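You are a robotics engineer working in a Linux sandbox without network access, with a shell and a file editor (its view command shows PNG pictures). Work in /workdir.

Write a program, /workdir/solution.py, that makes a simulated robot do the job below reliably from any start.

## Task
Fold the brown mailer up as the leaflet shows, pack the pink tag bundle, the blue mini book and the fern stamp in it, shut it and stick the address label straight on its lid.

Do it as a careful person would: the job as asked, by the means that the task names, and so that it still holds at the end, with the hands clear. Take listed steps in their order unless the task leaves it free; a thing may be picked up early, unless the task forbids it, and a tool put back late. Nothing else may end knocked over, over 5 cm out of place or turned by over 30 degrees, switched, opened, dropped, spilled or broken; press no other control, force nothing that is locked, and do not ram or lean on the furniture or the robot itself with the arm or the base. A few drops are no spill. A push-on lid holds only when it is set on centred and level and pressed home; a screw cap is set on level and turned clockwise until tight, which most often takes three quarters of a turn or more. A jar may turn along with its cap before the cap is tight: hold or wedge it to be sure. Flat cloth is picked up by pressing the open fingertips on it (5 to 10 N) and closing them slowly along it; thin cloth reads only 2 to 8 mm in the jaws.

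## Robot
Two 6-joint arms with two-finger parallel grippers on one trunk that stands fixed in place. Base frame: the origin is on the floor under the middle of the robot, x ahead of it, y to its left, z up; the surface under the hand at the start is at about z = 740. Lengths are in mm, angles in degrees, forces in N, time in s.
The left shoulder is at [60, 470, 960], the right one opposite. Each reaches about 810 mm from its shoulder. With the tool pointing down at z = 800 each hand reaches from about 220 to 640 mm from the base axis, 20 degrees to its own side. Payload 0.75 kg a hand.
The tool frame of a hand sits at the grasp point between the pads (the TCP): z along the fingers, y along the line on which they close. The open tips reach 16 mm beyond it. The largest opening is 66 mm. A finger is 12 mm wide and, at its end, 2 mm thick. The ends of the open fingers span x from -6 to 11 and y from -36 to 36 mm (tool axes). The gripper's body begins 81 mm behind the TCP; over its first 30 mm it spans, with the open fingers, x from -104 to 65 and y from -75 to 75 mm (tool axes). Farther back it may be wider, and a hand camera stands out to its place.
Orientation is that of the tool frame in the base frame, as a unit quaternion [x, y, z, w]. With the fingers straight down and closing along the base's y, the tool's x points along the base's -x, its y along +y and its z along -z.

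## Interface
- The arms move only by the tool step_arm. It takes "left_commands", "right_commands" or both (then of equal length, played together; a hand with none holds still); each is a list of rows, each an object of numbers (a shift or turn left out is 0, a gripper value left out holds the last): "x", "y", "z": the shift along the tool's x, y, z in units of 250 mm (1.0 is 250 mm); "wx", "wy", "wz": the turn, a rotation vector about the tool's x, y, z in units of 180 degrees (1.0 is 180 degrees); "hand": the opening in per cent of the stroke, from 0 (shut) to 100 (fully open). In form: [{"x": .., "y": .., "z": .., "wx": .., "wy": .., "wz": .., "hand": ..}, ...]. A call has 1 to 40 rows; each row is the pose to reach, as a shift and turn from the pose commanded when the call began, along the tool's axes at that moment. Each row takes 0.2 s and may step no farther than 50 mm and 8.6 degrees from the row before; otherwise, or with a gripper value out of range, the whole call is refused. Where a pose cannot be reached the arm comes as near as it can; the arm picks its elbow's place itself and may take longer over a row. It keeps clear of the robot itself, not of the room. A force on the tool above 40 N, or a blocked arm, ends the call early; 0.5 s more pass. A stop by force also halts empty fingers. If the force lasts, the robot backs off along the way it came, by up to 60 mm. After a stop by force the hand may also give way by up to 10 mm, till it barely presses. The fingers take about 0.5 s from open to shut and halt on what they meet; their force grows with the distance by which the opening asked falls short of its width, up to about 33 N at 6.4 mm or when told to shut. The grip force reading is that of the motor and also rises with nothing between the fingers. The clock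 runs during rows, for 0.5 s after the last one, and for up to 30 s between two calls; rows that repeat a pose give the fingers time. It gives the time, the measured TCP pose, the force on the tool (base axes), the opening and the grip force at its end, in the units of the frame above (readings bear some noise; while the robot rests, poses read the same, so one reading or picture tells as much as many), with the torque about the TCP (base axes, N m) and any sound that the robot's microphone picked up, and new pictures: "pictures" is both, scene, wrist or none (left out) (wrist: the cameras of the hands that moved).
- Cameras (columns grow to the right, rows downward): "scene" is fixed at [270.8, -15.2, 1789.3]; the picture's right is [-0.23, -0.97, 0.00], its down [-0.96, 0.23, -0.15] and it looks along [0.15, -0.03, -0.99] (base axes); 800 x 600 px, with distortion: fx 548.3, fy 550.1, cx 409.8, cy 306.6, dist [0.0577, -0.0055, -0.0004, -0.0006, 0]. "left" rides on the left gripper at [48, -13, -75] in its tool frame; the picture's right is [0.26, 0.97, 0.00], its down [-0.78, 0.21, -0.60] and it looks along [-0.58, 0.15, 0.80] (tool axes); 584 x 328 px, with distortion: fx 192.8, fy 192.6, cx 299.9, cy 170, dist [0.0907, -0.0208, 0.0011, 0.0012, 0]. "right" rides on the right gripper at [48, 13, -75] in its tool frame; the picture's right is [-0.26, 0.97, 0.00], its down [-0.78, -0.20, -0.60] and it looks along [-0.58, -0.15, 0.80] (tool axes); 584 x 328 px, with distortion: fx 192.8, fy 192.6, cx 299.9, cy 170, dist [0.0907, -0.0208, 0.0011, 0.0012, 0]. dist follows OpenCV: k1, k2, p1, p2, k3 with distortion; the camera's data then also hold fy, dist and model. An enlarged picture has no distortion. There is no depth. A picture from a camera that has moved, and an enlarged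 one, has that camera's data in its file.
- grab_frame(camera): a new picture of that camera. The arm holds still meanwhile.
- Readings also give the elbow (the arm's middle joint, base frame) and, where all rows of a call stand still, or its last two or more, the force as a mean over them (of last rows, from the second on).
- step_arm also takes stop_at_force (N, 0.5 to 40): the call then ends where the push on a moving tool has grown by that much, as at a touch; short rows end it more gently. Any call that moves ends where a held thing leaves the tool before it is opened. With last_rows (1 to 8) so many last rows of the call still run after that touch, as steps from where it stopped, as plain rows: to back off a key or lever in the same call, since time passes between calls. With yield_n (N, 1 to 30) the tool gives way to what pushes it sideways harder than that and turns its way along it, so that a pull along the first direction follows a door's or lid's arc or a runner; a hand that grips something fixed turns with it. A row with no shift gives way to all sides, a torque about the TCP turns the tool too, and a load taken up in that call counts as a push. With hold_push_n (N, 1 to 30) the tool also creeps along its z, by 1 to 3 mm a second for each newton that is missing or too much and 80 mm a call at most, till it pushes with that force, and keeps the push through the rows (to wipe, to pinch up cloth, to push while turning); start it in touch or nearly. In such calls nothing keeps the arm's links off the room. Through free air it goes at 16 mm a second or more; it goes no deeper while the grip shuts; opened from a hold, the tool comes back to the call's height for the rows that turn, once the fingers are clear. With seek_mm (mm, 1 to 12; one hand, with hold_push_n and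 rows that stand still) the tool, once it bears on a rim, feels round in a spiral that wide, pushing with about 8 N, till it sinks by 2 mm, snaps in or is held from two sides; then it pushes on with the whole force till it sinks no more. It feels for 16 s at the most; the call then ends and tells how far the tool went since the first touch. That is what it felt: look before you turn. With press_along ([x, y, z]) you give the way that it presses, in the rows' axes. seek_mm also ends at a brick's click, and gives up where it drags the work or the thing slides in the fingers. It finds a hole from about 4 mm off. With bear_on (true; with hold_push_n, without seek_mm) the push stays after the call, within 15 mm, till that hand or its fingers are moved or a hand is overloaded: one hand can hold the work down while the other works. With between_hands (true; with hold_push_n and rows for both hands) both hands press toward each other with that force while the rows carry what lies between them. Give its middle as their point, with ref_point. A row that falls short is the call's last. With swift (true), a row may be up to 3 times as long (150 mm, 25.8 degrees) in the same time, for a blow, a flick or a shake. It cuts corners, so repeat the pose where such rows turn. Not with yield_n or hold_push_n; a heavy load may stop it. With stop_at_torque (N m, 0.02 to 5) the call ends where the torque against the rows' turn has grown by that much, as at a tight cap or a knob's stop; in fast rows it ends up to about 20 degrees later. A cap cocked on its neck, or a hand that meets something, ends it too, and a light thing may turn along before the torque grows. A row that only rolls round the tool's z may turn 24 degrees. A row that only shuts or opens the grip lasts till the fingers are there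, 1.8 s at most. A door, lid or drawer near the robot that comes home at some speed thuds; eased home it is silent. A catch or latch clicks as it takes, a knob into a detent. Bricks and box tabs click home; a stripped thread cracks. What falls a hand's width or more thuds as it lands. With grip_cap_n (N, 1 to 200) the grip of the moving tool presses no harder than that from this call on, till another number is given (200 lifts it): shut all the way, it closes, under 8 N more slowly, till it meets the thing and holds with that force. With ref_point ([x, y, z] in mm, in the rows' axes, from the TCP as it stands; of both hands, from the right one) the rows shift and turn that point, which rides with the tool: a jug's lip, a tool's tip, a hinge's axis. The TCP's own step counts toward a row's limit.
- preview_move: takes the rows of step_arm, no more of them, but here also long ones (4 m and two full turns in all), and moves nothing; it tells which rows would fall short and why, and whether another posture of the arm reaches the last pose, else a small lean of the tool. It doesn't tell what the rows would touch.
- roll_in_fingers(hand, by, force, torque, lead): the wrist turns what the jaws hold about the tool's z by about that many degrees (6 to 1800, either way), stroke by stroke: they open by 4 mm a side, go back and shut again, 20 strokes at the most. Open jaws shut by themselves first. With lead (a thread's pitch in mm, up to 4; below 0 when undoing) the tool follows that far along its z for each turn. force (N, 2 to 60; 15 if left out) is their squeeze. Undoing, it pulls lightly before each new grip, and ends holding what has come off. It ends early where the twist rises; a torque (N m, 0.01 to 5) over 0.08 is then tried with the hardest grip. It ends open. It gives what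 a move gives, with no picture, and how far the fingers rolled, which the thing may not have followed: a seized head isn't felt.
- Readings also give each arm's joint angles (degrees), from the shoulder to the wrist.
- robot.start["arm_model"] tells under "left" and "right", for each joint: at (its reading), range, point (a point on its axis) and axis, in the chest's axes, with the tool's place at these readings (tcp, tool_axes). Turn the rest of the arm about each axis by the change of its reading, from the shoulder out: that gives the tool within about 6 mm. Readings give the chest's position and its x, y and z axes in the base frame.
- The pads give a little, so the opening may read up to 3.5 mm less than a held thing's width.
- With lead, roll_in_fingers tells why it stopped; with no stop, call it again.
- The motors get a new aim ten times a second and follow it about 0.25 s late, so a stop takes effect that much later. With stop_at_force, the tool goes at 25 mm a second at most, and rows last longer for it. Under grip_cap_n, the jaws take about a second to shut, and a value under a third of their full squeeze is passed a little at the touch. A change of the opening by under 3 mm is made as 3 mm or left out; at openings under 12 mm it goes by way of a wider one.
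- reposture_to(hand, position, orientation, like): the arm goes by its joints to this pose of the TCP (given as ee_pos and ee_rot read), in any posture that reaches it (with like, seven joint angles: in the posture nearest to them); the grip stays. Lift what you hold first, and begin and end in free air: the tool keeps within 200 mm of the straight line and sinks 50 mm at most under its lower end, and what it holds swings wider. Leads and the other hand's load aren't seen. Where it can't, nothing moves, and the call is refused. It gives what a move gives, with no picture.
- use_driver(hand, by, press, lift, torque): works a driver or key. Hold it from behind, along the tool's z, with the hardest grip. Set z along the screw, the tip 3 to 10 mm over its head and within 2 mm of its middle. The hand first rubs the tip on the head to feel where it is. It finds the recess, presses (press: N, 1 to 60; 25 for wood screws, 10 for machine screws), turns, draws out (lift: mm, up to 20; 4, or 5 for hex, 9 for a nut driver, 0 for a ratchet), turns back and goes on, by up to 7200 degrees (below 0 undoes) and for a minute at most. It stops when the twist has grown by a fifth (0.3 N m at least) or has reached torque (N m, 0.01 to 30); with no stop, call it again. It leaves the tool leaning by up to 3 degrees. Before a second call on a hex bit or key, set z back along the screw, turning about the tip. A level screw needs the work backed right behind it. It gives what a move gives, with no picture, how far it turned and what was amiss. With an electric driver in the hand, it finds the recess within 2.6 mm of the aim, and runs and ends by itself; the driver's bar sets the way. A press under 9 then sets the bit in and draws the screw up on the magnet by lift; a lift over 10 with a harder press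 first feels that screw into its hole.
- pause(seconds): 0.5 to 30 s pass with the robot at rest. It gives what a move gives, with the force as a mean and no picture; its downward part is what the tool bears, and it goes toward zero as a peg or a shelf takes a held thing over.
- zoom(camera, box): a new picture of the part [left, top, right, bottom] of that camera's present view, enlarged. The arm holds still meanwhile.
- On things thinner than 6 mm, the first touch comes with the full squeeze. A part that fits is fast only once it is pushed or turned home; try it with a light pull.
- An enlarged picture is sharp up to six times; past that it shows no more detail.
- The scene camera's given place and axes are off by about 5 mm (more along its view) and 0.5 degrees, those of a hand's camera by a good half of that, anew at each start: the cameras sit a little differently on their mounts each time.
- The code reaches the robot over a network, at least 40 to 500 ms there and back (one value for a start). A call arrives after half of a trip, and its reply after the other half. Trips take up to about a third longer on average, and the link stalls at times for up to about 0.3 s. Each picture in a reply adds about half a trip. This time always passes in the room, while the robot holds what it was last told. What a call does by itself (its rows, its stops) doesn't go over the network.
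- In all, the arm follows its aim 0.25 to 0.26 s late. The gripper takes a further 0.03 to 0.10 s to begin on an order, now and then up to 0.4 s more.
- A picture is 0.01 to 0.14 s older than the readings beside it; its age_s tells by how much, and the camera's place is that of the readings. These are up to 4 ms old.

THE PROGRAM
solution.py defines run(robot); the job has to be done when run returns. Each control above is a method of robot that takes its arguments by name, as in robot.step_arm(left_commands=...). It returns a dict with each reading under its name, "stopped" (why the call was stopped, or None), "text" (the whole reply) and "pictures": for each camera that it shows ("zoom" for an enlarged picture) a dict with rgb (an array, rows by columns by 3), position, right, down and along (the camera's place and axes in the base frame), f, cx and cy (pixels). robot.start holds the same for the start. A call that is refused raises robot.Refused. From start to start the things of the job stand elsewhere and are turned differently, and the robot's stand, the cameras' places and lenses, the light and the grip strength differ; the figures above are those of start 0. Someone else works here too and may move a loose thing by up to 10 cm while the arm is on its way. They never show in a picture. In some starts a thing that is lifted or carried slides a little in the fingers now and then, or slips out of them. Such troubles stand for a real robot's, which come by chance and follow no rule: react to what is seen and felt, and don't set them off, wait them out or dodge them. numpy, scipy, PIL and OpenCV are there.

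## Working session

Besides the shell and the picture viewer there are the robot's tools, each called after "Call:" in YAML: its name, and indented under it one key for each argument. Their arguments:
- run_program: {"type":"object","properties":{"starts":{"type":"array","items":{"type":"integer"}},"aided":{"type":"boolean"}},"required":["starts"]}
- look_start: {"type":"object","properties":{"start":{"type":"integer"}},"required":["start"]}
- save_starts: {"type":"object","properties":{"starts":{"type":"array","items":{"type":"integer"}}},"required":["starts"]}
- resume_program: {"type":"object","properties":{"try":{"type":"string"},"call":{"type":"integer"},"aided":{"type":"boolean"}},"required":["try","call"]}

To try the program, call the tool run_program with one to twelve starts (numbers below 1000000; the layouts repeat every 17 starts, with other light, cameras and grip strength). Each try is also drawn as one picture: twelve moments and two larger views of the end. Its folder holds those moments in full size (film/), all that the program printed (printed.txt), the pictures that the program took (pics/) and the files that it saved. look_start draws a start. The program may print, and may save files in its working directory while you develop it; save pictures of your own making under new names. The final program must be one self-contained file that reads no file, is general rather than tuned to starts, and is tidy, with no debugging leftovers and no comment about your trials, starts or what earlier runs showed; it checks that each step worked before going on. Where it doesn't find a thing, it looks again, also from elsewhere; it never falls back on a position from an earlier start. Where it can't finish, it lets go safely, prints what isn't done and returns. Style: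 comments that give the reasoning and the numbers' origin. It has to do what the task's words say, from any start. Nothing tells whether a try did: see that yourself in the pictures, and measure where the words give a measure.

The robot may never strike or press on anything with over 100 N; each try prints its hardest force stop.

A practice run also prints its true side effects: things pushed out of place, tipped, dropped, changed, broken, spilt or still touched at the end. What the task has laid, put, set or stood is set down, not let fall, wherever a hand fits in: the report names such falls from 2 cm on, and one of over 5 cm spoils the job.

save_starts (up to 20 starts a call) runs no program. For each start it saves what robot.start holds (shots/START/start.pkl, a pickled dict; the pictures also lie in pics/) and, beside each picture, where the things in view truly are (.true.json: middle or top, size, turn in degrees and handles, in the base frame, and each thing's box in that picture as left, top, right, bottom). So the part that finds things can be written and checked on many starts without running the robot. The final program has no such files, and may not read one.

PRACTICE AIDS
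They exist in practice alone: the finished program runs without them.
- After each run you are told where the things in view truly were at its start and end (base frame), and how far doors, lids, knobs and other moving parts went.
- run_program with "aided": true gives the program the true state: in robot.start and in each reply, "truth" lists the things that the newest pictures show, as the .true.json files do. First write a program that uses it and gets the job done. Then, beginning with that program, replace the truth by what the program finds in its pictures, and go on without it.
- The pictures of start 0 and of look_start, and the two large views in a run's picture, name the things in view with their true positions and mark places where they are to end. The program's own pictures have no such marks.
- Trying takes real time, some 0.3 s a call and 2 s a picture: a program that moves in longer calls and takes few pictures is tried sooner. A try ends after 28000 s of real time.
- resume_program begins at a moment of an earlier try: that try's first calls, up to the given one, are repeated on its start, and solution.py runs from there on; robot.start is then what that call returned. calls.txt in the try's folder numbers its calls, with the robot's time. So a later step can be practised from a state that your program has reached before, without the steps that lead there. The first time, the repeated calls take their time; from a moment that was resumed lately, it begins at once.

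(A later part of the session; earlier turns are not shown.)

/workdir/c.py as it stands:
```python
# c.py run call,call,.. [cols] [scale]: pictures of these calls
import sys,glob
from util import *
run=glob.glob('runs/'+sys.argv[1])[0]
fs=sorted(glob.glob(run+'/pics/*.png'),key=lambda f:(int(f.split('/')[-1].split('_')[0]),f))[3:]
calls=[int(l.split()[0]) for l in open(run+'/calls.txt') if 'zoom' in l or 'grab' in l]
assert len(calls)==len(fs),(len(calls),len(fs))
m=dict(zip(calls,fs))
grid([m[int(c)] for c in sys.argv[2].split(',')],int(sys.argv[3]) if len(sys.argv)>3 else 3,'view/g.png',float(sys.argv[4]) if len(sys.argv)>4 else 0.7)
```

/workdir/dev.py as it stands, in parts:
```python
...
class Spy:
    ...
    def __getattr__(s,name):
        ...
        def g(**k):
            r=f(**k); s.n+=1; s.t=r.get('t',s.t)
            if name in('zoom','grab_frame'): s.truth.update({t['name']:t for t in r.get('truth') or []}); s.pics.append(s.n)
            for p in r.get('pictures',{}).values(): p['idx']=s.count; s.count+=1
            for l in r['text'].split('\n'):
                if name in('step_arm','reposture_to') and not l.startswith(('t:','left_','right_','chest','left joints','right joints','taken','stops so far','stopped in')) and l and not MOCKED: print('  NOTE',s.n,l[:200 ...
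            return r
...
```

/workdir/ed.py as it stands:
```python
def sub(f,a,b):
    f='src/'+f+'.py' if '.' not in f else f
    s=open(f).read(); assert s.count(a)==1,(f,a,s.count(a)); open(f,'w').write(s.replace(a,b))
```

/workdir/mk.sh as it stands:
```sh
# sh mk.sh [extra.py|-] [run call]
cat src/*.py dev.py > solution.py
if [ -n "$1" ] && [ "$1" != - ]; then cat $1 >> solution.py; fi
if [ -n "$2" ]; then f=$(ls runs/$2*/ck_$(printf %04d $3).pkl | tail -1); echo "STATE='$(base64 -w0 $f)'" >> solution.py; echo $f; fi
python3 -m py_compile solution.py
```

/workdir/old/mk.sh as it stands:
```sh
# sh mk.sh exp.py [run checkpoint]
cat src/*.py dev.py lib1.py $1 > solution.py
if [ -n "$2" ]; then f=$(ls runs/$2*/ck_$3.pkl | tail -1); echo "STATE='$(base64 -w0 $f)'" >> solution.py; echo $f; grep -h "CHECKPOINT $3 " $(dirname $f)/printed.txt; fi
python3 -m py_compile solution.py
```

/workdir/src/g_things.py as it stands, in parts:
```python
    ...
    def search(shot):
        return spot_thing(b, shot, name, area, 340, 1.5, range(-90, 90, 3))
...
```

View /workdir/view/g.png

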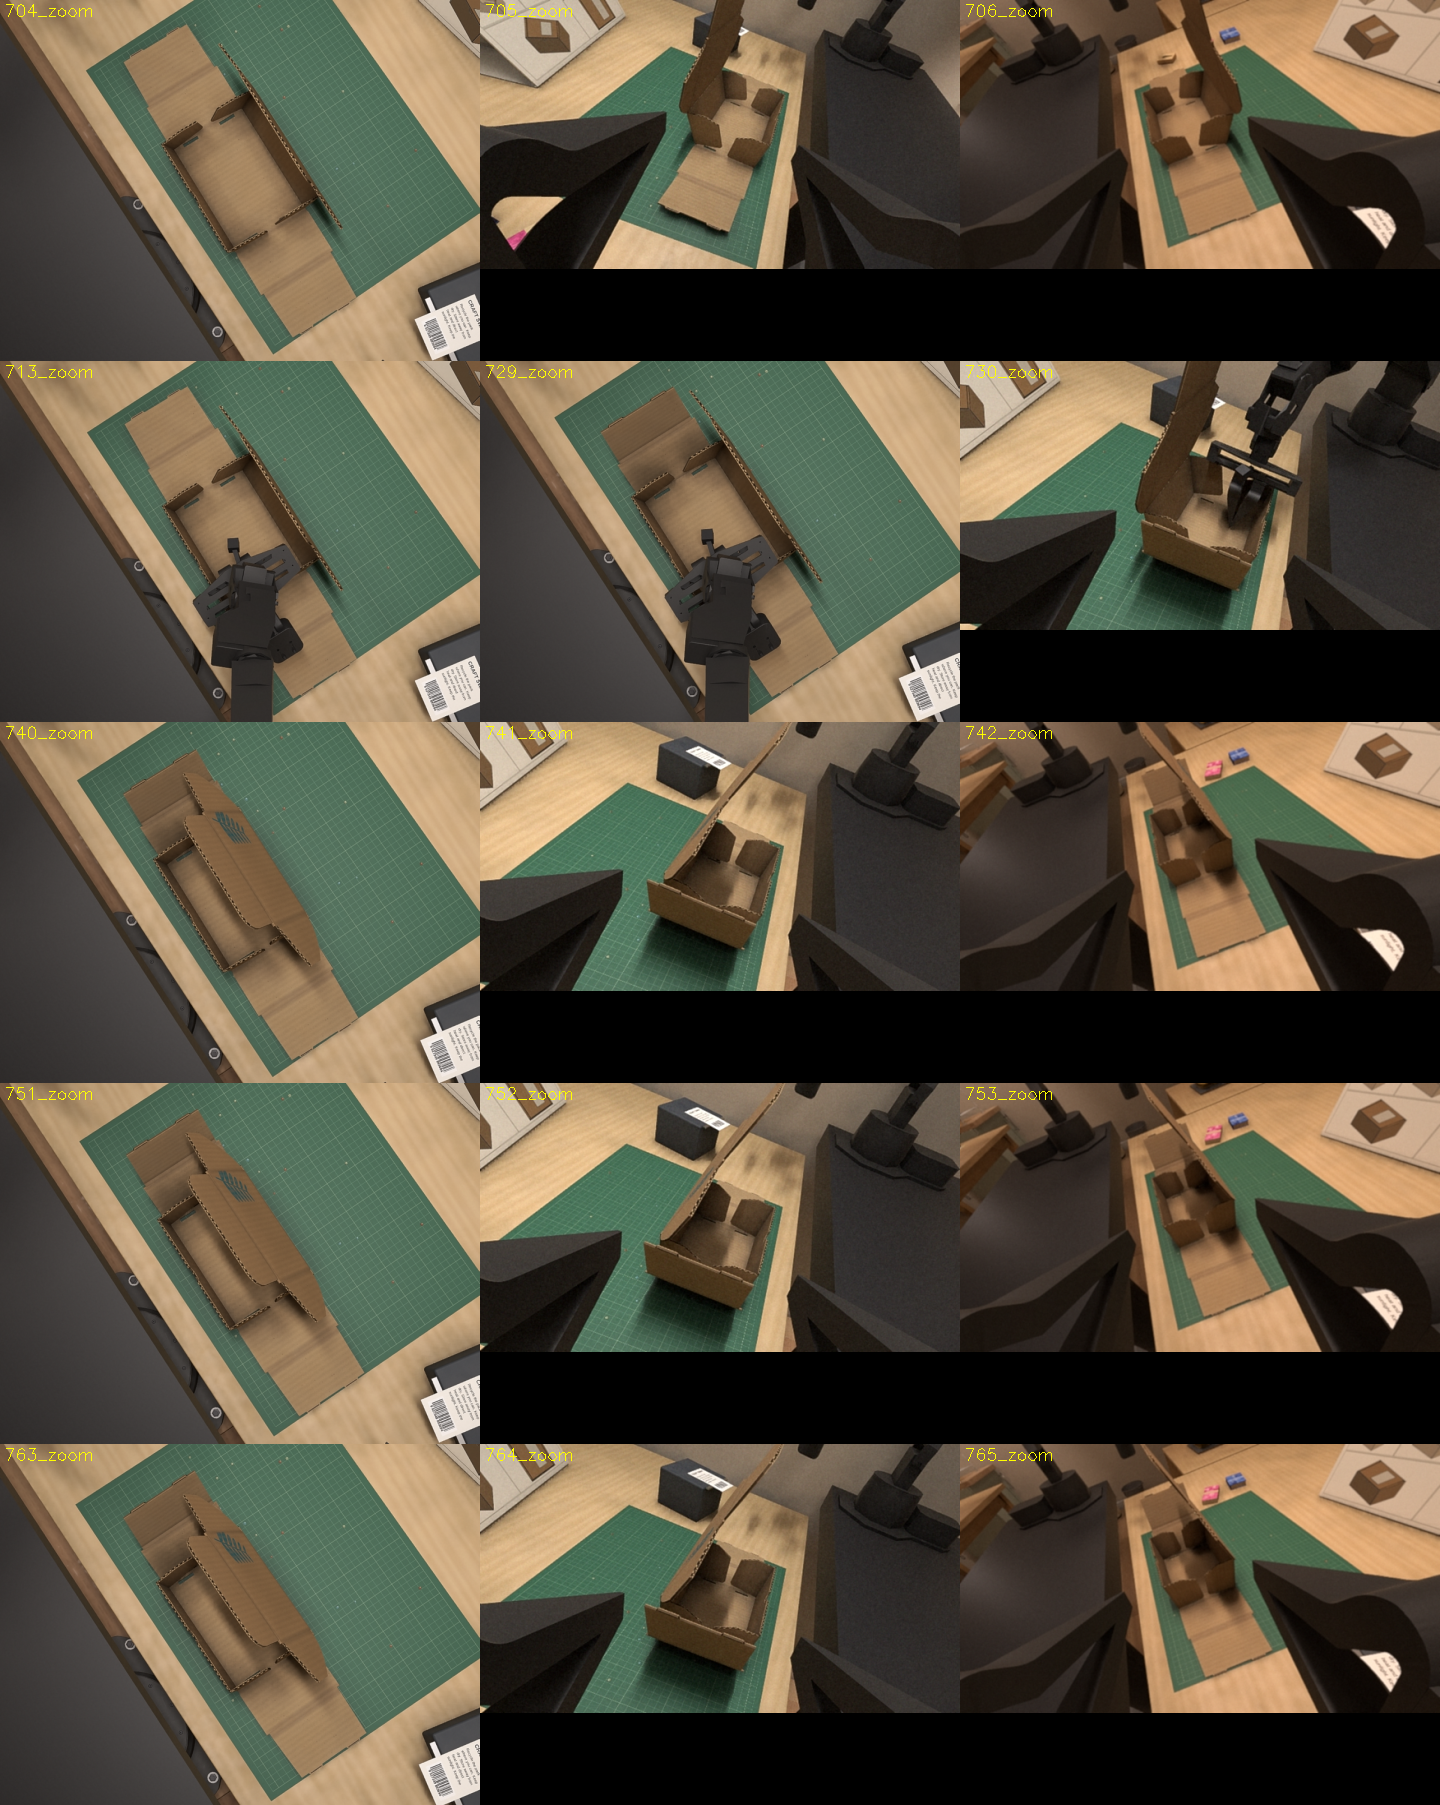

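```bash
cd /workdir && ls runs/068_start100; cat runs/068_start100/pics/730_zoom.json | head -c 600; echo; grep -E " set_wall" runs/067_start49/trace.txt | cut -c1-110 | sed -n 4,9p; n=$(grep -E " set_wall" runs/067_start49/trace.txt | sed -n 4p | cut -d' ' -f1); sed -n "$((n-2)),$((n+6))p" runs/067_start49/calls.txt | tr '\n' ';'; echo; sed -n 669,679p runs/068_start100/calls.txt | tr '\n' ';'; echo; awk '$1>60&&$1<520&&($4=="pause"){printf "%s:%s ", $1,int($2)}' runs/068_start100/calls.txt
```

```text
calls.txt
film
film.png
pics
printed.txt
solution.py
{"position": [325.0, 377.9, 1042.5], "right": [-0.9138, -0.3022, 0.2712], "down": [-0.4053, 0.7164, -0.5678], "along": [-0.0226, -0.6288, -0.7772], "f": 335.8, "cx": 300.2, "cy": 281.9, "age_s": 0.042}
477 set_wall:1639 r tip [ 91. -97. 136.] miss [ 1.4  0.8 -0.8] F [-6. -3.  3.] w 26.1
478 set_wall:1640 r tip [ 56. -98. 140.] miss [ 1.5 -0.2 -0.6] F [ 7.  3. -4.] w 26.1
480 set_wall:1642 r tip [  66. -171.  174.] miss [-0.7 -0.6 -0. ] F [ 6.  2. -4.] w 26.1
488 set_wall:1639 r tip [-67. -45.  64.] miss [ 0.4  0.5 -0.9] F [-2. -4.  3.] w 26.1
489 set_wall:1640 r tip [-53. -44.  65.] miss [-0.9  0.5 -0.2] F [-4. -6.  1.] w 26.1
493 set_wall:1642 r tip [-65. -85. 135.] miss [1.3 0.1 0.8] F [ 3.  5. -2.] w 26.1
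475 1030.5 s step_arm;476 1034.5 s reposture_to;477 1039.3 s step_arm;478 1043.8 s step_arm;479 1044.9 s step_arm;480 1047.8 s step_arm;481 1050.4 s step_arm;482 1053.6 s reposture_to;483 1055.0 s step_arm;
669 1331.0 s zoom;670 1331.3 s zoom;671 1337.0 s step_arm;672 1340.7 s reposture_to;673 1344.8 s step_arm;674 1350.6 s step_arm;675 1351.5 s step_arm;676 1354.3 s step_arm;677 1356.4 s step_arm;678 1361.1 s reposture_to;679 1362.6 s step_arm;
61:78 64:82 229:383 370:658 422:781 448:855 502:995 517:1041 
```

```bash
cd /workdir && awk '$1>330&&$1<495&&($4!="step_arm"){printf "%s:%s:%s ", $1,int($2),substr($4,1,2)}' runs/068_start100/calls.txt
```

```text
341:583:re 343:587:re 345:588:zo 346:589:zo 347:589:zo 348:594:re 351:600:zo 352:601:zo 353:606:re 362:631:re 370:658:pa 375:675:re 377:678:re 379:680:zo 380:680:zo 381:680:zo 382:688:re 383:690:re 394:711:re 396:715:re 398:717:zo 399:717:zo 400:718:zo 401:722:re 406:730:zo 407:731:zo 408:736:re 413:752:re 422:781:pa 427:798:re 429:801:re 431:802:zo 432:803:zo 433:803:zo 434:807:zo 435:808:zo 436:808:zo 437:821:re 441:828:zo 442:828:zo 443:832:re 448:855:pa 452:873:re 454:877:re 456:878:zo 457:878:zo 458:879:zo 459:883:zo 460:883:zo 461:884:zo 462:899:re 469:924:re 471:925:zo 472:925:zo 473:926:zo 474:930:re 475:933:re 482:950:re 484:954:re 486:955:zo 487:956:zo 488:956:zo 489:959:re 492:965:zo 493:965:zo 494:968:re 
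```

```bash
cd /workdir && python3 c.py 068_start100 345,346,379,380,398,399,431,432,456,457,471,472,486,487 4 0.5
```

```text
(no output)
```

View /workdir/view/g.png

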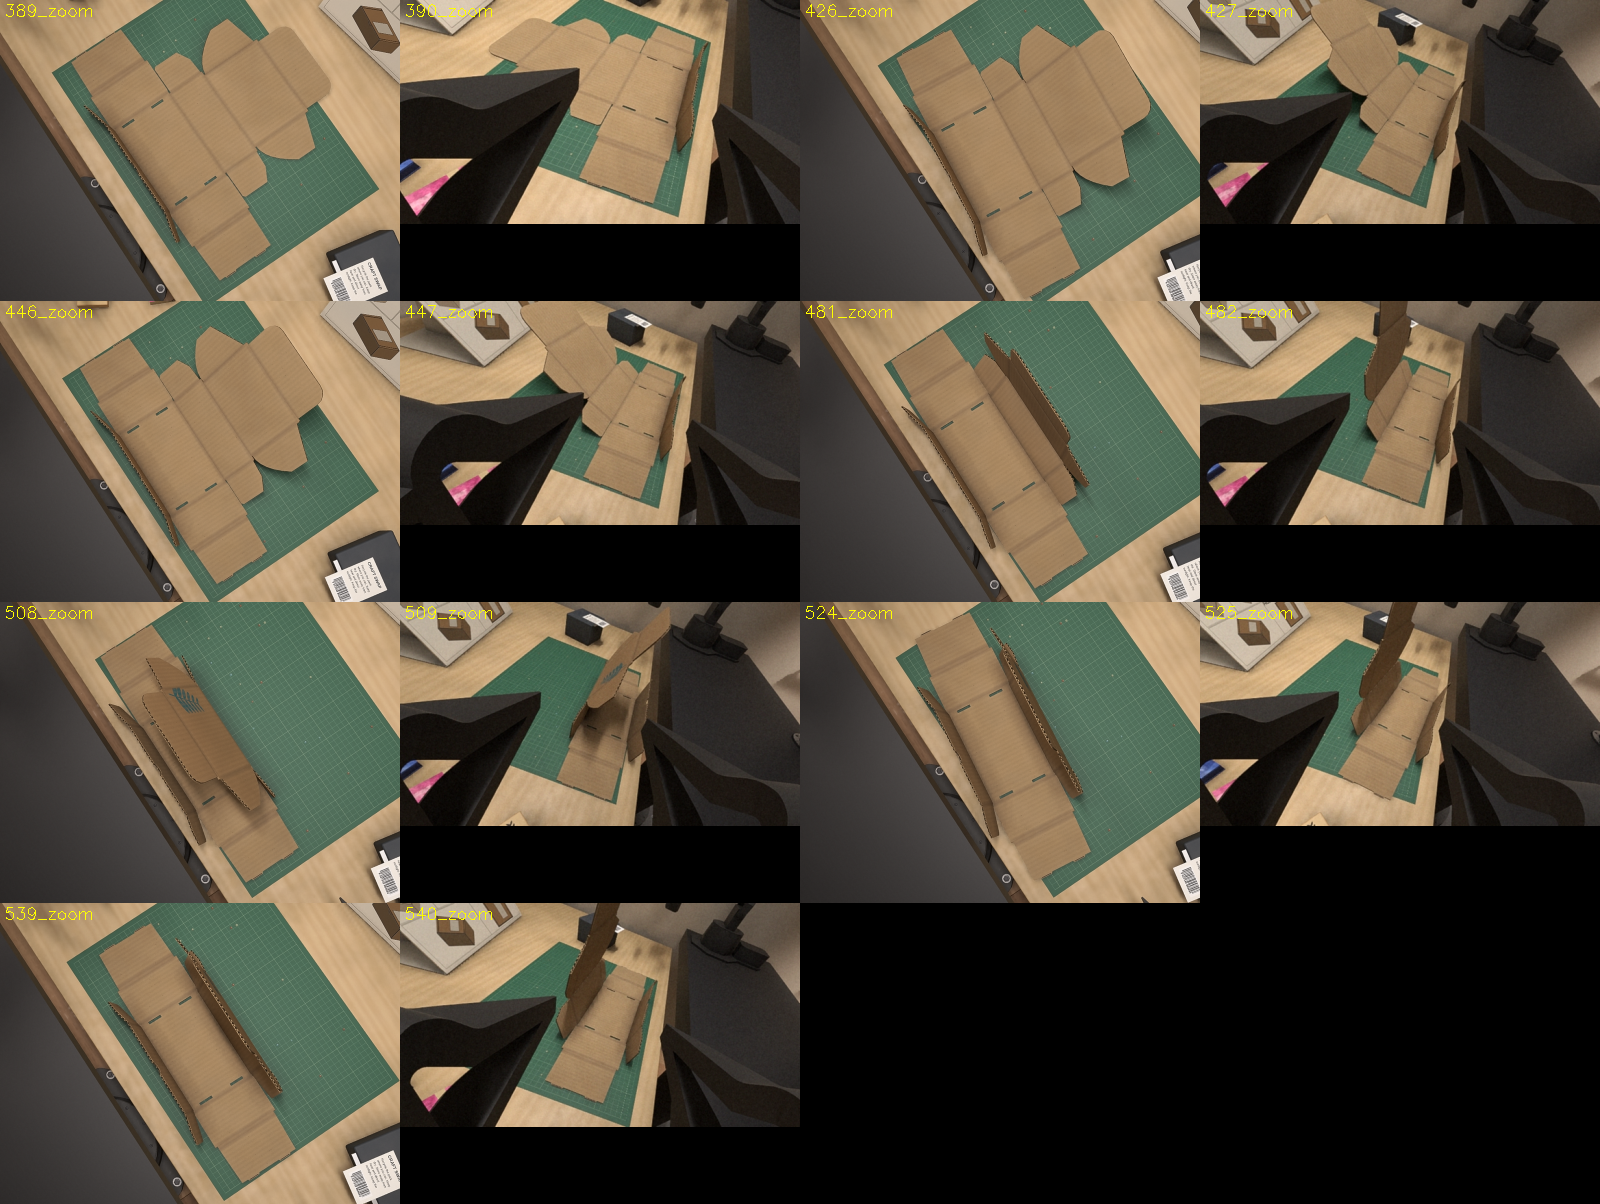

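```bash
cd /workdir && cat > e.py <<'E'
from ed import sub
sub('dev.py',"'stops so far','stopped in'))","'stops so far'))")
E
PYTHONPATH=. python3 e.py; cat > x4.py <<'E'
PEEK=True
STOP_AT=lambda b: b.mailer and b.bent['back']>151
E
sh mk.sh x4.py; cat > t87.py <<'E'
import glob,re,collections
for d in sorted(glob.glob('runs/06[67]_*')):
    L=[l for l in open(d+'/trace.txt').read().split('\n') if l]
    out=[]
    for a,l in zip(L,L[1:]):
        if ' raise_back:' in l:
            out.append('%d/%s'%(int(l.split()[0])-int(a.split()[0]),re.search(r' w ([\d.]+)',l).group(1)))
    print(d[5:],' '.join(out[-4:]))
E
python3 t87.py | paste - - -
```

```text
066_start34 1/1.9 1/1.9 1/5.9 2/2.6	066_start35 1/1.8 1/1.9 1/5.1 2/2.9	066_start36 1/1.8 1/2.1 1/5.2 2/2.4
066_start37 1/1.9 1/1.9 1/5.8 2/2.7	066_start38 1/1.7 1/2.0 1/6.2 2/3.4	066_start39 1/1.9 1/2.0 1/5.3 2/2.6
066_start40 1/1.7 1/2.0 1/4.6 2/2.3	066_start43 1/2.0 1/2.0 1/4.8 2/2.2	066_start44 1/2.0 1/2.2 1/5.3 2/2.3
066_start45 1/2.0 1/2.1 1/5.6 2/2.2	066_start46 1/1.9 1/2.2 1/6.1 2/2.6	066_start48 1/1.8 1/1.9 1/5.0 2/2.2
067_start49 1/2.0 1/2.0 1/5.5 2/2.3	067_start50 1/1.9 1/1.9 1/5.8 2/2.9	067_start51 1/1.9 1/2.2 1/5.9 2/2.6
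067_start53 1/1.7 1/2.0 1/5.5 2/2.3	067_start55 1/2.1 1/2.3 1/5.8 2/2.3	067_start56 1/1.8 1/2.0 1/5.0 2/2.3
067_start58 1/2.1 1/2.3 1/5.7 2/2.5	067_start59 1/2.0 1/2.2 1/5.7 2/2.6	067_start60 1/1.9 1/1.9 1/4.9 2/2.4
067_start62 1/2.0 1/2.0 1/5.3 2/2.3	067_start64 1/1.9 1/2.3 1/6.1 2/2.3	067_start65 1/1.9 1/2.3 1/5.7 2/2.3
```

Call:
run_program:
  starts: [100]
  aided: true

```text
start 100: the program ran to its end; ended at 679 s after 373 calls; force stops 0; side effects: none; picture: runs/069_start100/film.png
truly, at the start (base frame, mm): brown mailer middle [310.0, 61.0, 741.0], turned -79.0 degrees; pink tag bundle middle [501.0, 339.0, 748.0], turned -115.0 degrees; brown mailer inside top [314.0, 62.0, 743.0], turned -79.0 degrees; blue mini book middle [600.0, 365.0, 748.0], turned 80.0 degrees; fern stamp middle [373.0, 380.0, 748.0], turned -32.0 degrees; address label middle [467.0, -340.0, 815.0], turned -101.0 degrees; brown mailer left back ear middle [383.0, 195.0, 741.0], turned to 0.0 degrees (shut 90.0, open 0.0); brown mailer left inner wall middle [271.0, 267.0, 741.0], turned to 0.0 degrees (shut 90.0, open 0.0); brown mailer left wall top middle [278.0, 228.0, 741.0], turned to 0.0 degrees (shut 90.0, open 0.0); brown mailer left lid wing middle [481.0, 205.0, 741.0], turned to 0.0 degrees (shut 90.0, open 0.0); brown mailer left outer wall middle [286.0, 189.0, 741.0], turned to 0.0 degrees (shut 90.0, open 0.0); brown mailer right outer wall middle [334.0, -66.0, 741.0], turned to 0.0 degrees (shut 90.0, open 0.0); brown mailer right wall top middle [342.0, -105.0, 741.0], turned to 0.0 degrees (shut 90.0, open 0.0); brown mailer right back ear middle [427.0, -36.0, 741.0], turned to 0.0 degrees (shut 90.0, open 0.0); brown mailer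 right inner wall middle [349.0, -144.0, 741.0], turned to 0.0 degrees (shut 90.0, open 0.0); brown mailer right front ear middle [237.0, -72.0, 741.0], turned to -0.0 degrees (shut 90.0, open 0.0)
truly, at the end (base frame, mm): brown mailer middle [323.0, 27.0, 741.0], turned -90.0 degrees; pink tag bundle middle [501.0, 339.0, 748.0], turned -115.0 degrees; brown mailer inside top [327.0, 27.0, 743.0], turned -90.0 degrees; blue mini book middle [600.0, 365.0, 748.0], turned 80.0 degrees; fern stamp middle [373.0, 380.0, 748.0], turned -32.0 degrees; address label middle [467.0, -340.0, 815.0], turned -101.0 degrees; brown mailer left lid wing middle [378.0, 136.0, 874.0], turned to 0.8 degrees (shut 90.0, open 0.0); brown mailer right lid wing middle [377.0, -83.0, 874.0], turned to 0.0 degrees (shut 90.0, open 0.0); brown mailer left inner wall middle [324.0, 236.0, 742.0], turned to 0.1 degrees (shut 90.0, open 0.0); brown mailer right inner wall middle [322.0, -182.0, 741.0], turned to 0.1 degrees (shut 90.0, open 0.0); brown mailer left wall top middle [323.0, 197.0, 742.0], turned to 0.1 degrees (shut 90.0, open 0.0); brown mailer right wall top middle [322.0, -143.0, 742.0], turned to -0.1 degrees (shut 90.0, open 0.0); label feeder middle [505.0, -347.0, 777.0], turned -101.0 degrees; brown mailer left back ear middle [395.0, 142.0, 777.0], turned to -26.2 degrees (shut 90.0, open 0.0); brown mailer left front ear middle [246.0, 144.0, 774.0], turned to -15.9 degrees (shut 90.0, open 0.0); brown mailer left outer wall middle [323.0, 157.0, 742.0], turned to 0.0 degrees (shut 90.0, open 0.0)
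truly, parts that move: brown mailer left back ear turns from 90 (shut) to 0 (open) degrees: 0 at the start, -49.1 to 0 on the way, -26.2 at the end; brown mailer left inner wall turns from 90 (shut) to 0 (open) degrees: 0 at the start, 0 to 0.1 on the way, 0.1 at the end; brown mailer left wall top turns from 90 (shut) to 0 (open) degrees: 0 at the start, 0 to 0.1 on the way, 0.1 at the end; brown mailer left lid wing turns from 90 (shut) to 0 (open) degrees: 0 at the start, -6.5 to 30.4 on the way, 0.8 at the end; brown mailer left outer wall turns from 90 (shut) to 0 (open) degrees: 0 at the start, 0 to 0.6 on the way, 0 at the end; brown mailer right outer wall turns from 90 (shut) to 0 (open) degrees: 0 at the start, -5.1 to 0.2 on the way, -0 at the end; brown mailer right wall top turns from 90 (shut) to 0 (open) degrees: 0 at the start, -0.2 to 1.8 on the way, -0.1 at the end; brown mailer right back ear turns from 90 (shut) to 0 (open) degrees: 0 at the start, -27.3 to 0 on the way, -27.3 at the end
```

```bash
cd /workdir && wc -l src/*.py && cat src/i_fold.py
```

```text
    67 src/a_base.py
   175 src/b_model.py
    54 src/c_view.py
   289 src/d_arm.py
   150 src/e_fit.py
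    71 src/f_survey.py
    98 src/g_things.py
   201 src/g_track.py
   274 src/h_bench.py
   411 src/i_fold.py
   325 src/j_pack.py
  2115 total


# ---------------------------------------------------------------- folding the box
# Where a fingertip pins the mailer down, how the hand stands (heading, tilt, roll), and the force.
STRIP_HOLD = ((-30, 205), (-90, 72, -90), 12)
EAR_HOLD = ((-20, 118), (-90, 86, 180), 10)
BOTTOM_HOLD = ((-25, 36), (-90, 74, 180), 14)
STRIPS = ('inner L', 'outer L', 'outer R', 'inner R')


def height(b, arm, name, edge):
    """How high a point on the edge of a panel is above the table."""
    return b.mailer.point(name, edge[0], arm.sign * edge[1])[2] - TABLE


def hook(b, arm, name, edge, inward, width, attitude, top, hold):
    """Lift the edge of a panel that lies flat, so that a finger can get under it afterwards.

    No finger is thin enough to slip under the card. So one slides along the mat up to the edge
    while the other hand pins the blank, and as long as it pushes toward the crease, friction
    lets it take the edge along on an arc. The panel keeps about a third of that bend.
    """
    other, push = b.other(arm), 7
    b.hold(other, *hold, force=18)
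    R, d = b.aim(arm, *attitude), b.along(arm, *inward, 0)
    foot = b.at(arm, *edge, 0)

    def finger(point, force=None):
        return lower_jaw(point, R), R, None, force
    b.enter(arm, [finger(foot)], 100)
    b.move({arm: [finger(foot - 5 * d + 90 * Z), finger(foot - 5 * d + 8 * Z)]})
    b.settle(arm)
    b.move({arm: [finger(foot - 5 * d, -3 * Z), ()]}, step=3)
    b.move({arm: [finger(foot, push * d - 3 * Z), (), ()], other: [(None, None, None, -3 * d - 18 * Z)]})
    # The edge slips off a finger that keeps moving, but stays on one that halts every few millimetres.
    for a in range(3, top + 1, 3):
        spoke = Z * sind(a) - d * cosd(a)
        b.move({arm: [finger(foot + width * d + 0.5 * Z + (width - 0.8) * spoke, -push * spoke)]})
    out = foot - 15 * d
    b.move({arm: [(arm.pose()[0], None, None, FREE), finger(out + (width * sind(top) + 5) * Z), finger(out + 100 * Z)],
            other: [(other.pose()[0], None, None, -10 * Z)]}, step=12)
    b.leave(arm)
    b.release(other)
    b.look({name: 0.55 * (top - 15)})


def raise_front(b):
    """Push the front wall up and over, far enough for it to spring back upright."""
    # From x = 395 on, the hand at the wall's edge clears the robot's platform.
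    b.place(Site(b.things, (412, -10, 0), NAMES, dxs=(0, 10)), 15)
    # Both hands reach farthest near the robot's middle line.
    arm, other, v = b.left, b.right, np.clip(10 - b.mailer.y, 28, 70)
    edge = (-134, v)
    if height(b, arm, 'front', edge) < 15:
        return hook(b, arm, 'front', edge, (1, 0), 72.5, (0, 77, -90), 48, ((38, -v), (-90, 55, -90)))
    b.hold(other, (40, 60), (-90, 55, -90))
    R, ahead, start = b.aim(arm, 0, 80, -90), b.mailer.R[:, 0], b.mailer.folds['front']

    def against(a):
        """At first the wall's edge rides on the finger; beyond upright the tip bears on its face."""
        r, off, past = (72, 0, 10 + a / 8) if a < 90 else (55, 2.5, 0)
        spoke, normal = Z * sind(a) - ahead * cosd(a), ahead * sind(a) + Z * cosd(a)
        point = b.at(arm, -61.5, max(v, 45), CARD / 2) + r * spoke - off * normal + past * R[:, 2]
        return lower_jaw(point, R), R, None, resistance(a, 180) / r * normal + ahead * max(0, 1 - a / 90)
    # The jaws' play takes 8 degrees off the bend; a second go adds what the first fell short by.
    top = b.bent['front'] = min(163, b.bent['front'] + (88 - start) / 0.64 if start > 70 else overbend(88) + 8)
    before = against(start)[0] - 8 * ahead
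    b.enter(arm, [(before, R), against(top)], 100)
    b.move({arm: [(before + 80 * Z,), (before,)]})
    b.move({arm: [against(a) for a in np.linspace(start, 86, 12)]}, step=6)
    b.move({arm: [against(a) for a in np.linspace(95, top, 7)]}, step=10)
    b.settle(arm)
    b.wait(12)
    b.move({arm: [(against(a)[0], R, None, FREE) for a in (140, 125, 110, 96, 70)]}, step=10)
    b.leave(arm, against(70)[0] + 70 * Z)
    b.release(other)
    b.look({'front': 86, 'front ear L': -15, 'front ear R': -15})


def back_site(b):
    """The hand that is to reach behind the back wall, and a site on its side, if things leave room there."""
    sites = {b.left: Site(b.things, (316, 35, 2), STRIPS, dxs=(0,)),
             b.right: Site(b.things, (316, -30, -2), STRIPS, high=((90, 200, -245, -100),), dxs=(0,))}
    return max(sites.items(), key=lambda option: option[0].sign * option[1].goal.y)


def raise_back(b):
    """Raise the back wall by a wing of the lid, which keeps the lid in line with the wall."""
    # At x = 322 the lid is within reach, and a hand on a side strip still clears the platform.
    flat = [name for name in NAMES if not name.startswith('front')]
    b.place(Site(b.things, (322, back_site(b)[1].goal.y, 1), flat), 20)
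    arm = b.left if b.mailer.y > -40 else b.right
    other, name, edge = b.other(arm), named('wing', arm), (200, 145.2)
    if height(b, arm, name, edge) < 7:
        return hook(b, arm, name, edge, (0, -1), 63.5, (-90, 68, -90), 30, ((200, 20), None))

    def grip(wall, lid, wing, opening=0):
        """The lower finger lies under the wing, 38 mm from its crease."""
        R, t = b.panel(name, {'back': wall, 'lid': lid, name: wing})
        return (R @ vec(200, arm.sign * 119.7, JAW * opening or CARD / 2) + t,
                R @ pointing(-90 * arm.sign, 0, -90 * arm.sign), opening)
    top = 159       # with the give of lid and wing this bends the wall to about 145 degrees

    def over(wall):
        """The lid is held back a little so that it passes above the front wall."""
        part = (wall - 76) / (top - 76)
        return grip(wall, -7 - 23 * part, -6 - 4 * part)
    b.hold(other, (-15, 45), (-90, 66))
    folds = b.mailer.folds
    if folds['back'] < 15:
        R = b.aim(arm, -90, 42, -90)
        under = [(lower_jaw(b.at(arm, 200, v, w), R), R) for v, w in ((160, 70), (155, 8), (150, 3.5), (120, 3.5))]
        b.enter(arm, [*under, grip(0, 0, 40), over(76), over(top), over(104)], 100)
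        b.move({arm: under[:2]})
        b.settle(arm)
        b.move({arm: under[2:]}, step=5)
        b.move({arm: [grip(0, 0, 38, 100), grip(8, 4, 36, 100), grip(16, 8, 30, 100)]}, step=8)
        b.move({arm: [grip(16, 8, 30, opening) for opening in (80, 60, 40, 25, 12, 0, 0, 0, 0)]})
        rise = [grip(a, 12 - a / 4, 39.6 - 0.6 * a) for a in range(20, 77, 8)]
    else:
        tip, R, _ = grip(folds['back'], folds['lid'], folds[name])
        b.enter(arm, [(tip, R), over(76), over(top), over(104)], 60)
        b.move({arm: [(tip - 70 * R[:, 2],), (tip,)]})
        b.grip(arm, 200)
        rise = [over(a) for a in np.linspace(min(folds['back'] + 5, 76), 76, 6)]
    if not 0.8 < arm.width < 7:
        raise Failed('the wing is not between the jaws')
    b.move({arm: rise}, step=12)
    # The wall is about to sweep over the bottom, so the other hand moves out to the strip.
    b.release(other)
    b.press({other: b.spot(other, *STRIP_HOLD[:2])}, 7)
    b.duty[other] = 'strip'

    def bend(angles):
        return [(*over(a), resistance(a, 180) / 73 * b.along(arm, -sind(a), 0, cosd(a)) - Z) for a in angles]
    b.move({arm: bend(np.linspace(83, top, 12)), other: [(None, None, None, b.along(arm, 1.5, 0, -7))]}, step=12,
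           grip_cap_n=14)
    b.settle(arm)
    b.wait(12)
    b.move({arm: [(*over(a), FREE) for a in np.linspace(top - 10, 104, 5)]}, step=12)
    b.ungrip(arm, 100)
    tip, R, _ = over(104)
    b.leave(arm, tip - 45 * R[:, 2], tip - 45 * R[:, 2] + 90 * Z)
    b.release(other)
    b.look({'back': 86, 'lid': -6, name: 0})


def bend_back(b):
    """Press the back wall over with the fingertips: through the lid it cannot be bent far enough to stay."""
    arm, site = back_site(b)
    start, top = b.mailer.folds['back'] - 3, b.bent['back'] + 5

    def against(a, off=3, out=0):
        """The fingers come round the ear from behind, and stand up as the wall goes down."""
        heading, tilt, r = [np.interp(a, (85, 110, 150), values) for values in
                            ((-135, -133, -125), (22, 34, 60), (58, 56, 54))]
        point = b.mailer.copy({'back': a}).point('back', 61.5 + r, arm.sign * 75, -off)
        return point + b.along(arm, 0, out, out / 2), b.aim(arm, heading, tilt)

    def poses():
        return [against(start, 20, 105), against(start, 20)] + [against(a) for a in (start, 110, top)]
    b.place(site, 60 if arm.posture_for(poses())[0] > 3 else 14)
    b.hold(b.other(arm), *STRIP_HOLD)
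    b.enter(arm, poses(), 0)
    b.move({arm: poses()[:3]})
    # Past 137 degrees the ears bear on the side strips, and the wall takes a much harder push.
    b.move({arm: [(*against(a), None, np.interp(a, (95, 137, 150), (0, 2.5, 6)) * b.along(arm, -sind(a), 0, cosd(a)))
                  for a in np.linspace(start, top, 12)]}, step=6)
    b.settle(arm)
    b.wait(12)
    b.bent['back'] = top
    b.move({arm: [(*against(a), None, FREE) for a in np.linspace(top - 8, 82, 9)]
            + [against(82, 20), against(82, 20, 105)]}, step=8)
    b.leave(arm)
    b.release(b.other(arm))
    b.look({'back': 89, 'front': 84, 'lid': 0, 'back ear L': -20, 'back ear R': -20})


def hold_for_ear(b, arm):
    """The hand that comes behind the right back ear needs room beside the feeder."""
    b.place(Site(b.things, (342, -5, 0), STRIPS, high=((60, 170, -262, -200),)), 26)
    b.hold(b.other(arm), *EAR_HOLD)


def fold_back_ear(b, arm):
    """Push a back ear round with the fingertips; the wing above it leaves no room for a grip."""
    name = named('back ear', arm)
    hold_for_ear(b, arm)
    start = b.mailer.folds[name]
    top = b.bent[name] = min(162, b.bent[name] + (89 - start) / 0.64 if start > 70 else overbend(89) + 6)

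    def behind(a, off=4, back=0):
        """Steep at first, to keep the camera above the feeder; then flat and low, under the wing.

        The push makes the wall lean back by some degrees.
        """
        heading, tilt, w, lean = [np.interp(a, (0, 30, 60, 90, 120, 155), values) for values in (
            (-105, -95, -85, -84, -82, -77), (52, 43, 38, 36, 32, 31), (32, 32, 30, 27, 23, 22), (0, 0, 2, 4, 5, 5))]
        R, wall = b.aim(arm, heading, tilt), min(b.mailer.folds['back'], 90 - lean)
        return b.mailer.copy({name: a, 'back': wall}).point(name, 61.5 + w, arm.sign * 137.7, -off) - back * R[:, 2], R
    b.enter(arm, [behind(a) for a in (start, 60, top, 80)], 0)
    b.move({arm: [(behind(start, 16, 40)[0] + 70 * Z * (start < 40),), behind(start, 16, 18), behind(start, 16)]})
    b.settle(arm)
    b.move({arm: [(*behind(a), None, resistance(a, 68) / 48 * unit(behind(a + 1)[0] - behind(a)[0]))
                  for a in np.linspace(start, top, 12)]}, step=8)
    b.settle(arm)
    b.wait(12)
    b.move({arm: [(*behind(a), None, FREE) for a in np.linspace(top - 8, 80, 6)] + [behind(80, 8, 80)]}, step=12)
    b.leave(arm)
    b.look({name: 89, 'back': 84})


def fold_front_ear(b, arm):
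    """Take a front ear between the jaws, which keeps its wall from leaning, and overbend it."""
    name = named('front ear', arm)
    hold_for_ear(b, arm)
    start, leaning = b.mailer.folds[name] + 8, b.mailer.folds['front']

    def grip(a, opening=0):
        """The jaws stand the wall up as they turn; leaning 7 degrees toward the crease spares the wrist some roll."""
        place = b.mailer.copy({name: a, 'front': np.interp(a, (start, start + 40), (leaning, 87))})
        R, _ = b.panel(name, {name: a, 'front': 87})
        return (place.point(name, -103.5, arm.sign * 132.7),
                R @ axes((cosd(7), arm.sign * sind(7), 0), arm.sign * Z), opening)
    tip, R, _ = grip(start)
    top = b.bent[name] = min(160, b.bent[name] + (97 - start) / 0.64 if start > 78 else overbend(89) + 3)
    # At the end of the arc the wrist may run out of roll; the jaws then stay a little behind the ear.
    turned = arm.choose(np.arange(top, 130, -2), lambda top: [grip(a) for a in (start, 100, top)], 2.5)
    b.enter(arm, [grip(a) for a in (start, 100, turned, 90)], 55)
    b.move({arm: [(tip - 60 * R[:, 2] + 60 * Z,), (tip - 60 * R[:, 2],), (tip,)]})
    b.settle(arm)
    b.move({arm: [grip(start, opening) for opening in (50, 30, 15, 0, 0, 0)]})
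    if not 0.8 < arm.width < 7:
        raise Failed('the ear is not between the jaws')
    b.move({arm: [(grip(a)[0], grip(min(a, turned))[1]) for a in np.linspace(start, top, 14)[1:]]}, step=12)
    b.settle(arm)
    b.wait(12)
    b.move({arm: [grip(a) for a in np.linspace(top - 16, 90, 6)]}, step=12)
    b.ungrip(arm, 40)
    tip, R, _ = grip(90)
    b.leave(arm, tip - 60 * R[:, 2], tip - 60 * R[:, 2] + 60 * Z)
    b.look({name: 89, 'front': 87})


def leaning_wall(b):
    """Below 85 degrees a wall lifts its ears into the side walls' way; beyond 90.5 it is in their way itself."""
    return next((wall for wall in ('back', 'front') if abs(b.mailer.folds[wall] - 87.6) > 2.4), None)


def set_wall(b, arm, wall, angle):
    """Move a wall with the jaws loosely astride it: within some 15 degrees, friction keeps a crease as it is put."""
    start, opening = b.mailer.folds[wall], 40
    name, point, z = {'back': (named('wing', arm), (200, 98), (-sind(25), -cosd(25))),
                      'front': ('front', (-125, 45), (sind(60), -cosd(60)))}[wall]

    def astride(a, lead=0, back=0):
        R, t = b.panel(name, {wall: a})
        fingers = vec(z[0], arm.sign * z[1], 0)
        tool = R @ axes(fingers, Z)
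        return (R @ (vec(point[0], arm.sign * point[1], CARD / 2 + lead) - back * fingers) + t,
                tool @ turn(180 * Z) if tool[2, 0] > 0 else tool)
    b.enter(arm, [astride(start, back=80), astride(start), astride(angle)], opening)
    b.move({arm: [astride(start, back=80), astride(start)]}, step=15)
    b.move({arm: [astride(angle, np.sign(angle - start) * (JAW * opening - CARD / 2))]}, step=2)
    b.settle(arm)
    b.move({arm: [astride(angle), astride(angle, back=80)]}, step=10)
    b.leave(arm)
    b.look({wall: angle, 'lid': b.mailer.folds['lid']})


def curl_strip(b, arm):
    """Get a finger under a side strip, grip its end and crease the outer wall by standing it up."""
    outer, top, inner = (named(part, arm) for part in ('outer', 'top', 'inner'))

    def grip(a, bend, opening=0):
        """The hand swivels toward the robot as it rises, so as to pass in front of the lid."""
        R, t = b.panel(inner, {outer: a, top: 8, inner: bend})
        return (R @ vec(-35, arm.sign * 211.1, JAW * opening or CARD / 2) + t,
                R @ pointing(-90 * arm.sign, 0, -90 * arm.sign) @ turn(-min(a / 5, 11) * Y), opening)
    R = b.aim(arm, -90, 55, -90)
    under = [(lower_jaw(b.at(arm, -35, v, w), R), R) for v, w in ((258, 70), (252, 9), (249, 3.5), (228, 4), (212, 18))]
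    upright = arm.choose((91, 85, 79, 73), lambda a: [under[0], grip(45, 26), grip(a, 47 - 0.46 * a)], 4)
    rise = [grip(a, 47 - 0.46 * a) for a in np.linspace(15, upright, 6)]
    b.enter(arm, under + rise, 100)
    b.move({arm: under[:2]})
    b.settle(arm)
    b.move({arm: under[2:] + [grip(2, 45, 100)]}, step=8)
    b.move({arm: [grip(2, 45, opening) for opening in (80, 60, 40, 25, 12, 0, 0, 0, 0)]})
    if not 0.8 < arm.width < 7:
        raise Failed('the side strip is not between the jaws')
    b.move({arm: rise}, step=10)
    b.wait(6)
    b.move({arm: [grip(upright - 16, 10), grip(55, 15)]}, step=12)
    b.ungrip(arm, 50)
    tip, R, _ = grip(55, 15)
    b.leave(arm, tip - 55 * R[:, 2], b.at(arm, -35, 250, 130))
    b.look({outer: 50, top: 5, inner: 20})


def astride(b, arm, v, w, tilt, opening, finger=1, skew=0):
    """A pose with the jaws across a side wall and the outer (1) or inner (-1) fingertip at v, w."""
    R = b.aim(arm, skew - 90, tilt, 90)
    inward = R[:, 1] * np.sign(R[:, 1] @ b.along(arm, 0, -1, 0))
    return b.at(arm, -10, v, w) + finger * JAW * opening * inward, R, opening


def roll_strip(b, arm):
    """Roll the strip over the ears and squeeze the double wall until its tabs click into the bottom."""
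    outer, top, inner = (named(part, arm) for part in ('outer', 'top', 'inner'))
    # The inner finger pushes a straight strip up, rides over it and draws its end down; the outer one then
    # backs the wall. A strip that has been rolled before hangs over the ears, and the outer finger alone stands it up.
    # The push begins just above the wall's top: any higher, the inner panel alone would fold.
    _, v, w = np.abs(b.mailer.local(b.mailer.point(outer, 0, arm.sign * 179, 6)))
    straight = [(*pose, -1) for pose in (
        (v + 55, 170, 85, 60), (v + 55, w, 82, 60), (v + 8, w, 80, 60), (125, 80, 76, 80), (101, 83, 74, 100),
        (92, 81, 73, 100), (88, 75, 72, 100), (83, 74, 71, 100), (68, 78, 66, 100), (48, 80, 61, 100))]
    rolled = [(*pose, 100, 1) for pose in ((185, 130, 74), (180, 60, 70), (148, 51, 62), (124, 55, 62), (110, 58, 63),
                                           (96, 55, 64))]
    backed = [(96, 45, 64, 100, 1), (96, 30, 72, 92, 1)]
    way = (rolled if b.mailer.folds[top] + b.mailer.folds[inner] > 55 else straight) + backed
    square = astride(b, arm, 90, 20, 89, 0)

    def skewed(way):
        return arm.choose([[astride(b, arm, *pose, skew) for pose in way] for skew in range(0, 30, 4)],
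                          lambda path: path + [square])
    path = skewed(way)
    b.enter(arm, path + [square], path[0][2])
    b.move({arm: path[:2]})
    b.move({arm: path[2:5]}, step=8)
    b.settle(arm)
    b.move({arm: path[5:8]}, step=2)
    b.move({arm: path[7:]}, step=8)
    b.release(b.other(arm))
    b.look({outer: 88, top: 75, inner: 45})
    heard, stalled = b.clicks, 0
    for attempt in range(7):
        b.move({arm: [astride(b, arm, 96, 29, 82, 67), astride(b, arm, 96, 22, 89, 50)]}, step=6)
        b.settle(arm)
        b.move({arm: [astride(b, arm, 90, 20, 84 if attempt else 89, 0)] + [()] * 5}, step=6, grip_cap_n=30)
        # Three layers of card read under 10.2 mm: the tabs are then over their slots, and the fingers rub them in.
        for depth, force in ((0, 8), (2, 14), (4, 20)):
            if b.clicks < heard + 2 and arm.width < 10.2 and arm.pose()[0][2] > TABLE + 16:
                b.move({arm: [(*astride(b, arm, 90, 20 - depth, 89, 0), -force * Z), (), ()]}, step=3, grip_cap_n=10)
        if b.clicks > heard:
            b.move({arm: [(None, square[1])]})
            b.mailer.folds.update({outer: 90, top: 82, inner: 98})
            b.duty[arm] = 'side wall'
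            b.locked.add(arm)
            return b.look()
        # Where the tabs have stalled on the bottom, each fresh squeeze sets the creases a little further.
        stalled += arm.width < 10.2
        b.move({arm: [(None, None, None, FREE), astride(b, arm, 96, 30, 80, 80), (), ()]})
        b.look({top: 60, inner: 80})
        if stalled == 3 and b.clicks == heard:
            break
    # The strip's spring would lift the box along with the fingers, so the box is held while they leave.
    b.move({arm: skewed(rolled + backed)[-1:]}, step=8)
    b.look({outer: 80, top: 50, inner: 70})
    b.hold(b.other(arm), *BOTTOM_HOLD)
    b.move({arm: skewed(rolled + backed)[::-1]}, step=8, partly=True)
    b.leave(arm)
    b.look({outer: 51, top: 40, inner: 50})


def side_site(b):
    """Where the mailer leaves room for the work on the next side strip, or for what follows the last."""
    if not b.locked:
        far, near = (Site(b.things, (x, np.clip(b.mailer.y, -30, 30), 0), STRIPS, low=((-55, 10, 246, 285),))
                     for x in (342, 322))
        # Far to the right, the left hand has no reach to spare.
        return far if far.goal.y > -70 else near
    if len(b.locked) == 1:
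        return Site(b.things, (342, 25, 0), ('bottom', 'outer R', 'inner R'), high=((-60, 15, -350, -246),))
    return Site(b.things, HOME, ('bottom',))


def build_side(b, arm):
    """Take the next step with a side strip."""
    inner, edge = named('inner', arm), (-10, 243.4)
    if height(b, arm, inner, edge) < 8.5 and b.mailer.folds[named('outer', arm)] < 25:
        b.place(side_site(b), 26)
        return hook(b, arm, inner, edge, (0, -1), 74, (-90, 68, -90), 54, ((-19, 50), EAR_HOLD[1]))
    if b.mailer.folds[named('outer', arm)] < 25:
        b.hold(b.other(arm), *BOTTOM_HOLD)
        return curl_strip(b, arm)
    for _ in range(3):
        b.place(side_site(b), 60)
        if leaning_wall(b) and not b.locked:
            set_wall(b, b.other(arm), leaning_wall(b), 88)
    b.hold(b.other(arm), *BOTTOM_HOLD)
    roll_strip(b, arm)
    if arm in b.locked:
        b.carry(arm, side_site(b).goal)
        b.release(arm)
        b.look()


def fold_box(b):
    """The leaflet's first four steps: front and back wall, ears, outer walls, inner walls."""
    def fold(name):
        return b.mailer.folds[name]
    b.until(lambda: fold('front') > (75 if b.bent['front'] > 162 else 84.5), lambda: raise_front(b), 12)
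    b.until(lambda: fold('back') > 60, lambda: raise_back(b), 12)
    b.until(lambda: fold('back') > 86 or b.bent['back'] > 159, lambda: bend_back(b))
    # Until the sides go up, the lid leans back, out of the hands' way.
    b.until(lambda: fold('back') < 83, lambda: set_wall(b, b.left, 'back', 76))
    for arm in b.arms:
        for name, step in ((named('back ear', arm), fold_back_ear), (named('front ear', arm), fold_front_ear)):
            b.until(lambda: fold(name) > (75 if b.bent[name] > 159 else 84), lambda: step(b, arm), 5)
    for arm in b.arms:
        b.until(lambda: arm in b.locked, lambda: build_side(b, arm), 10)
```

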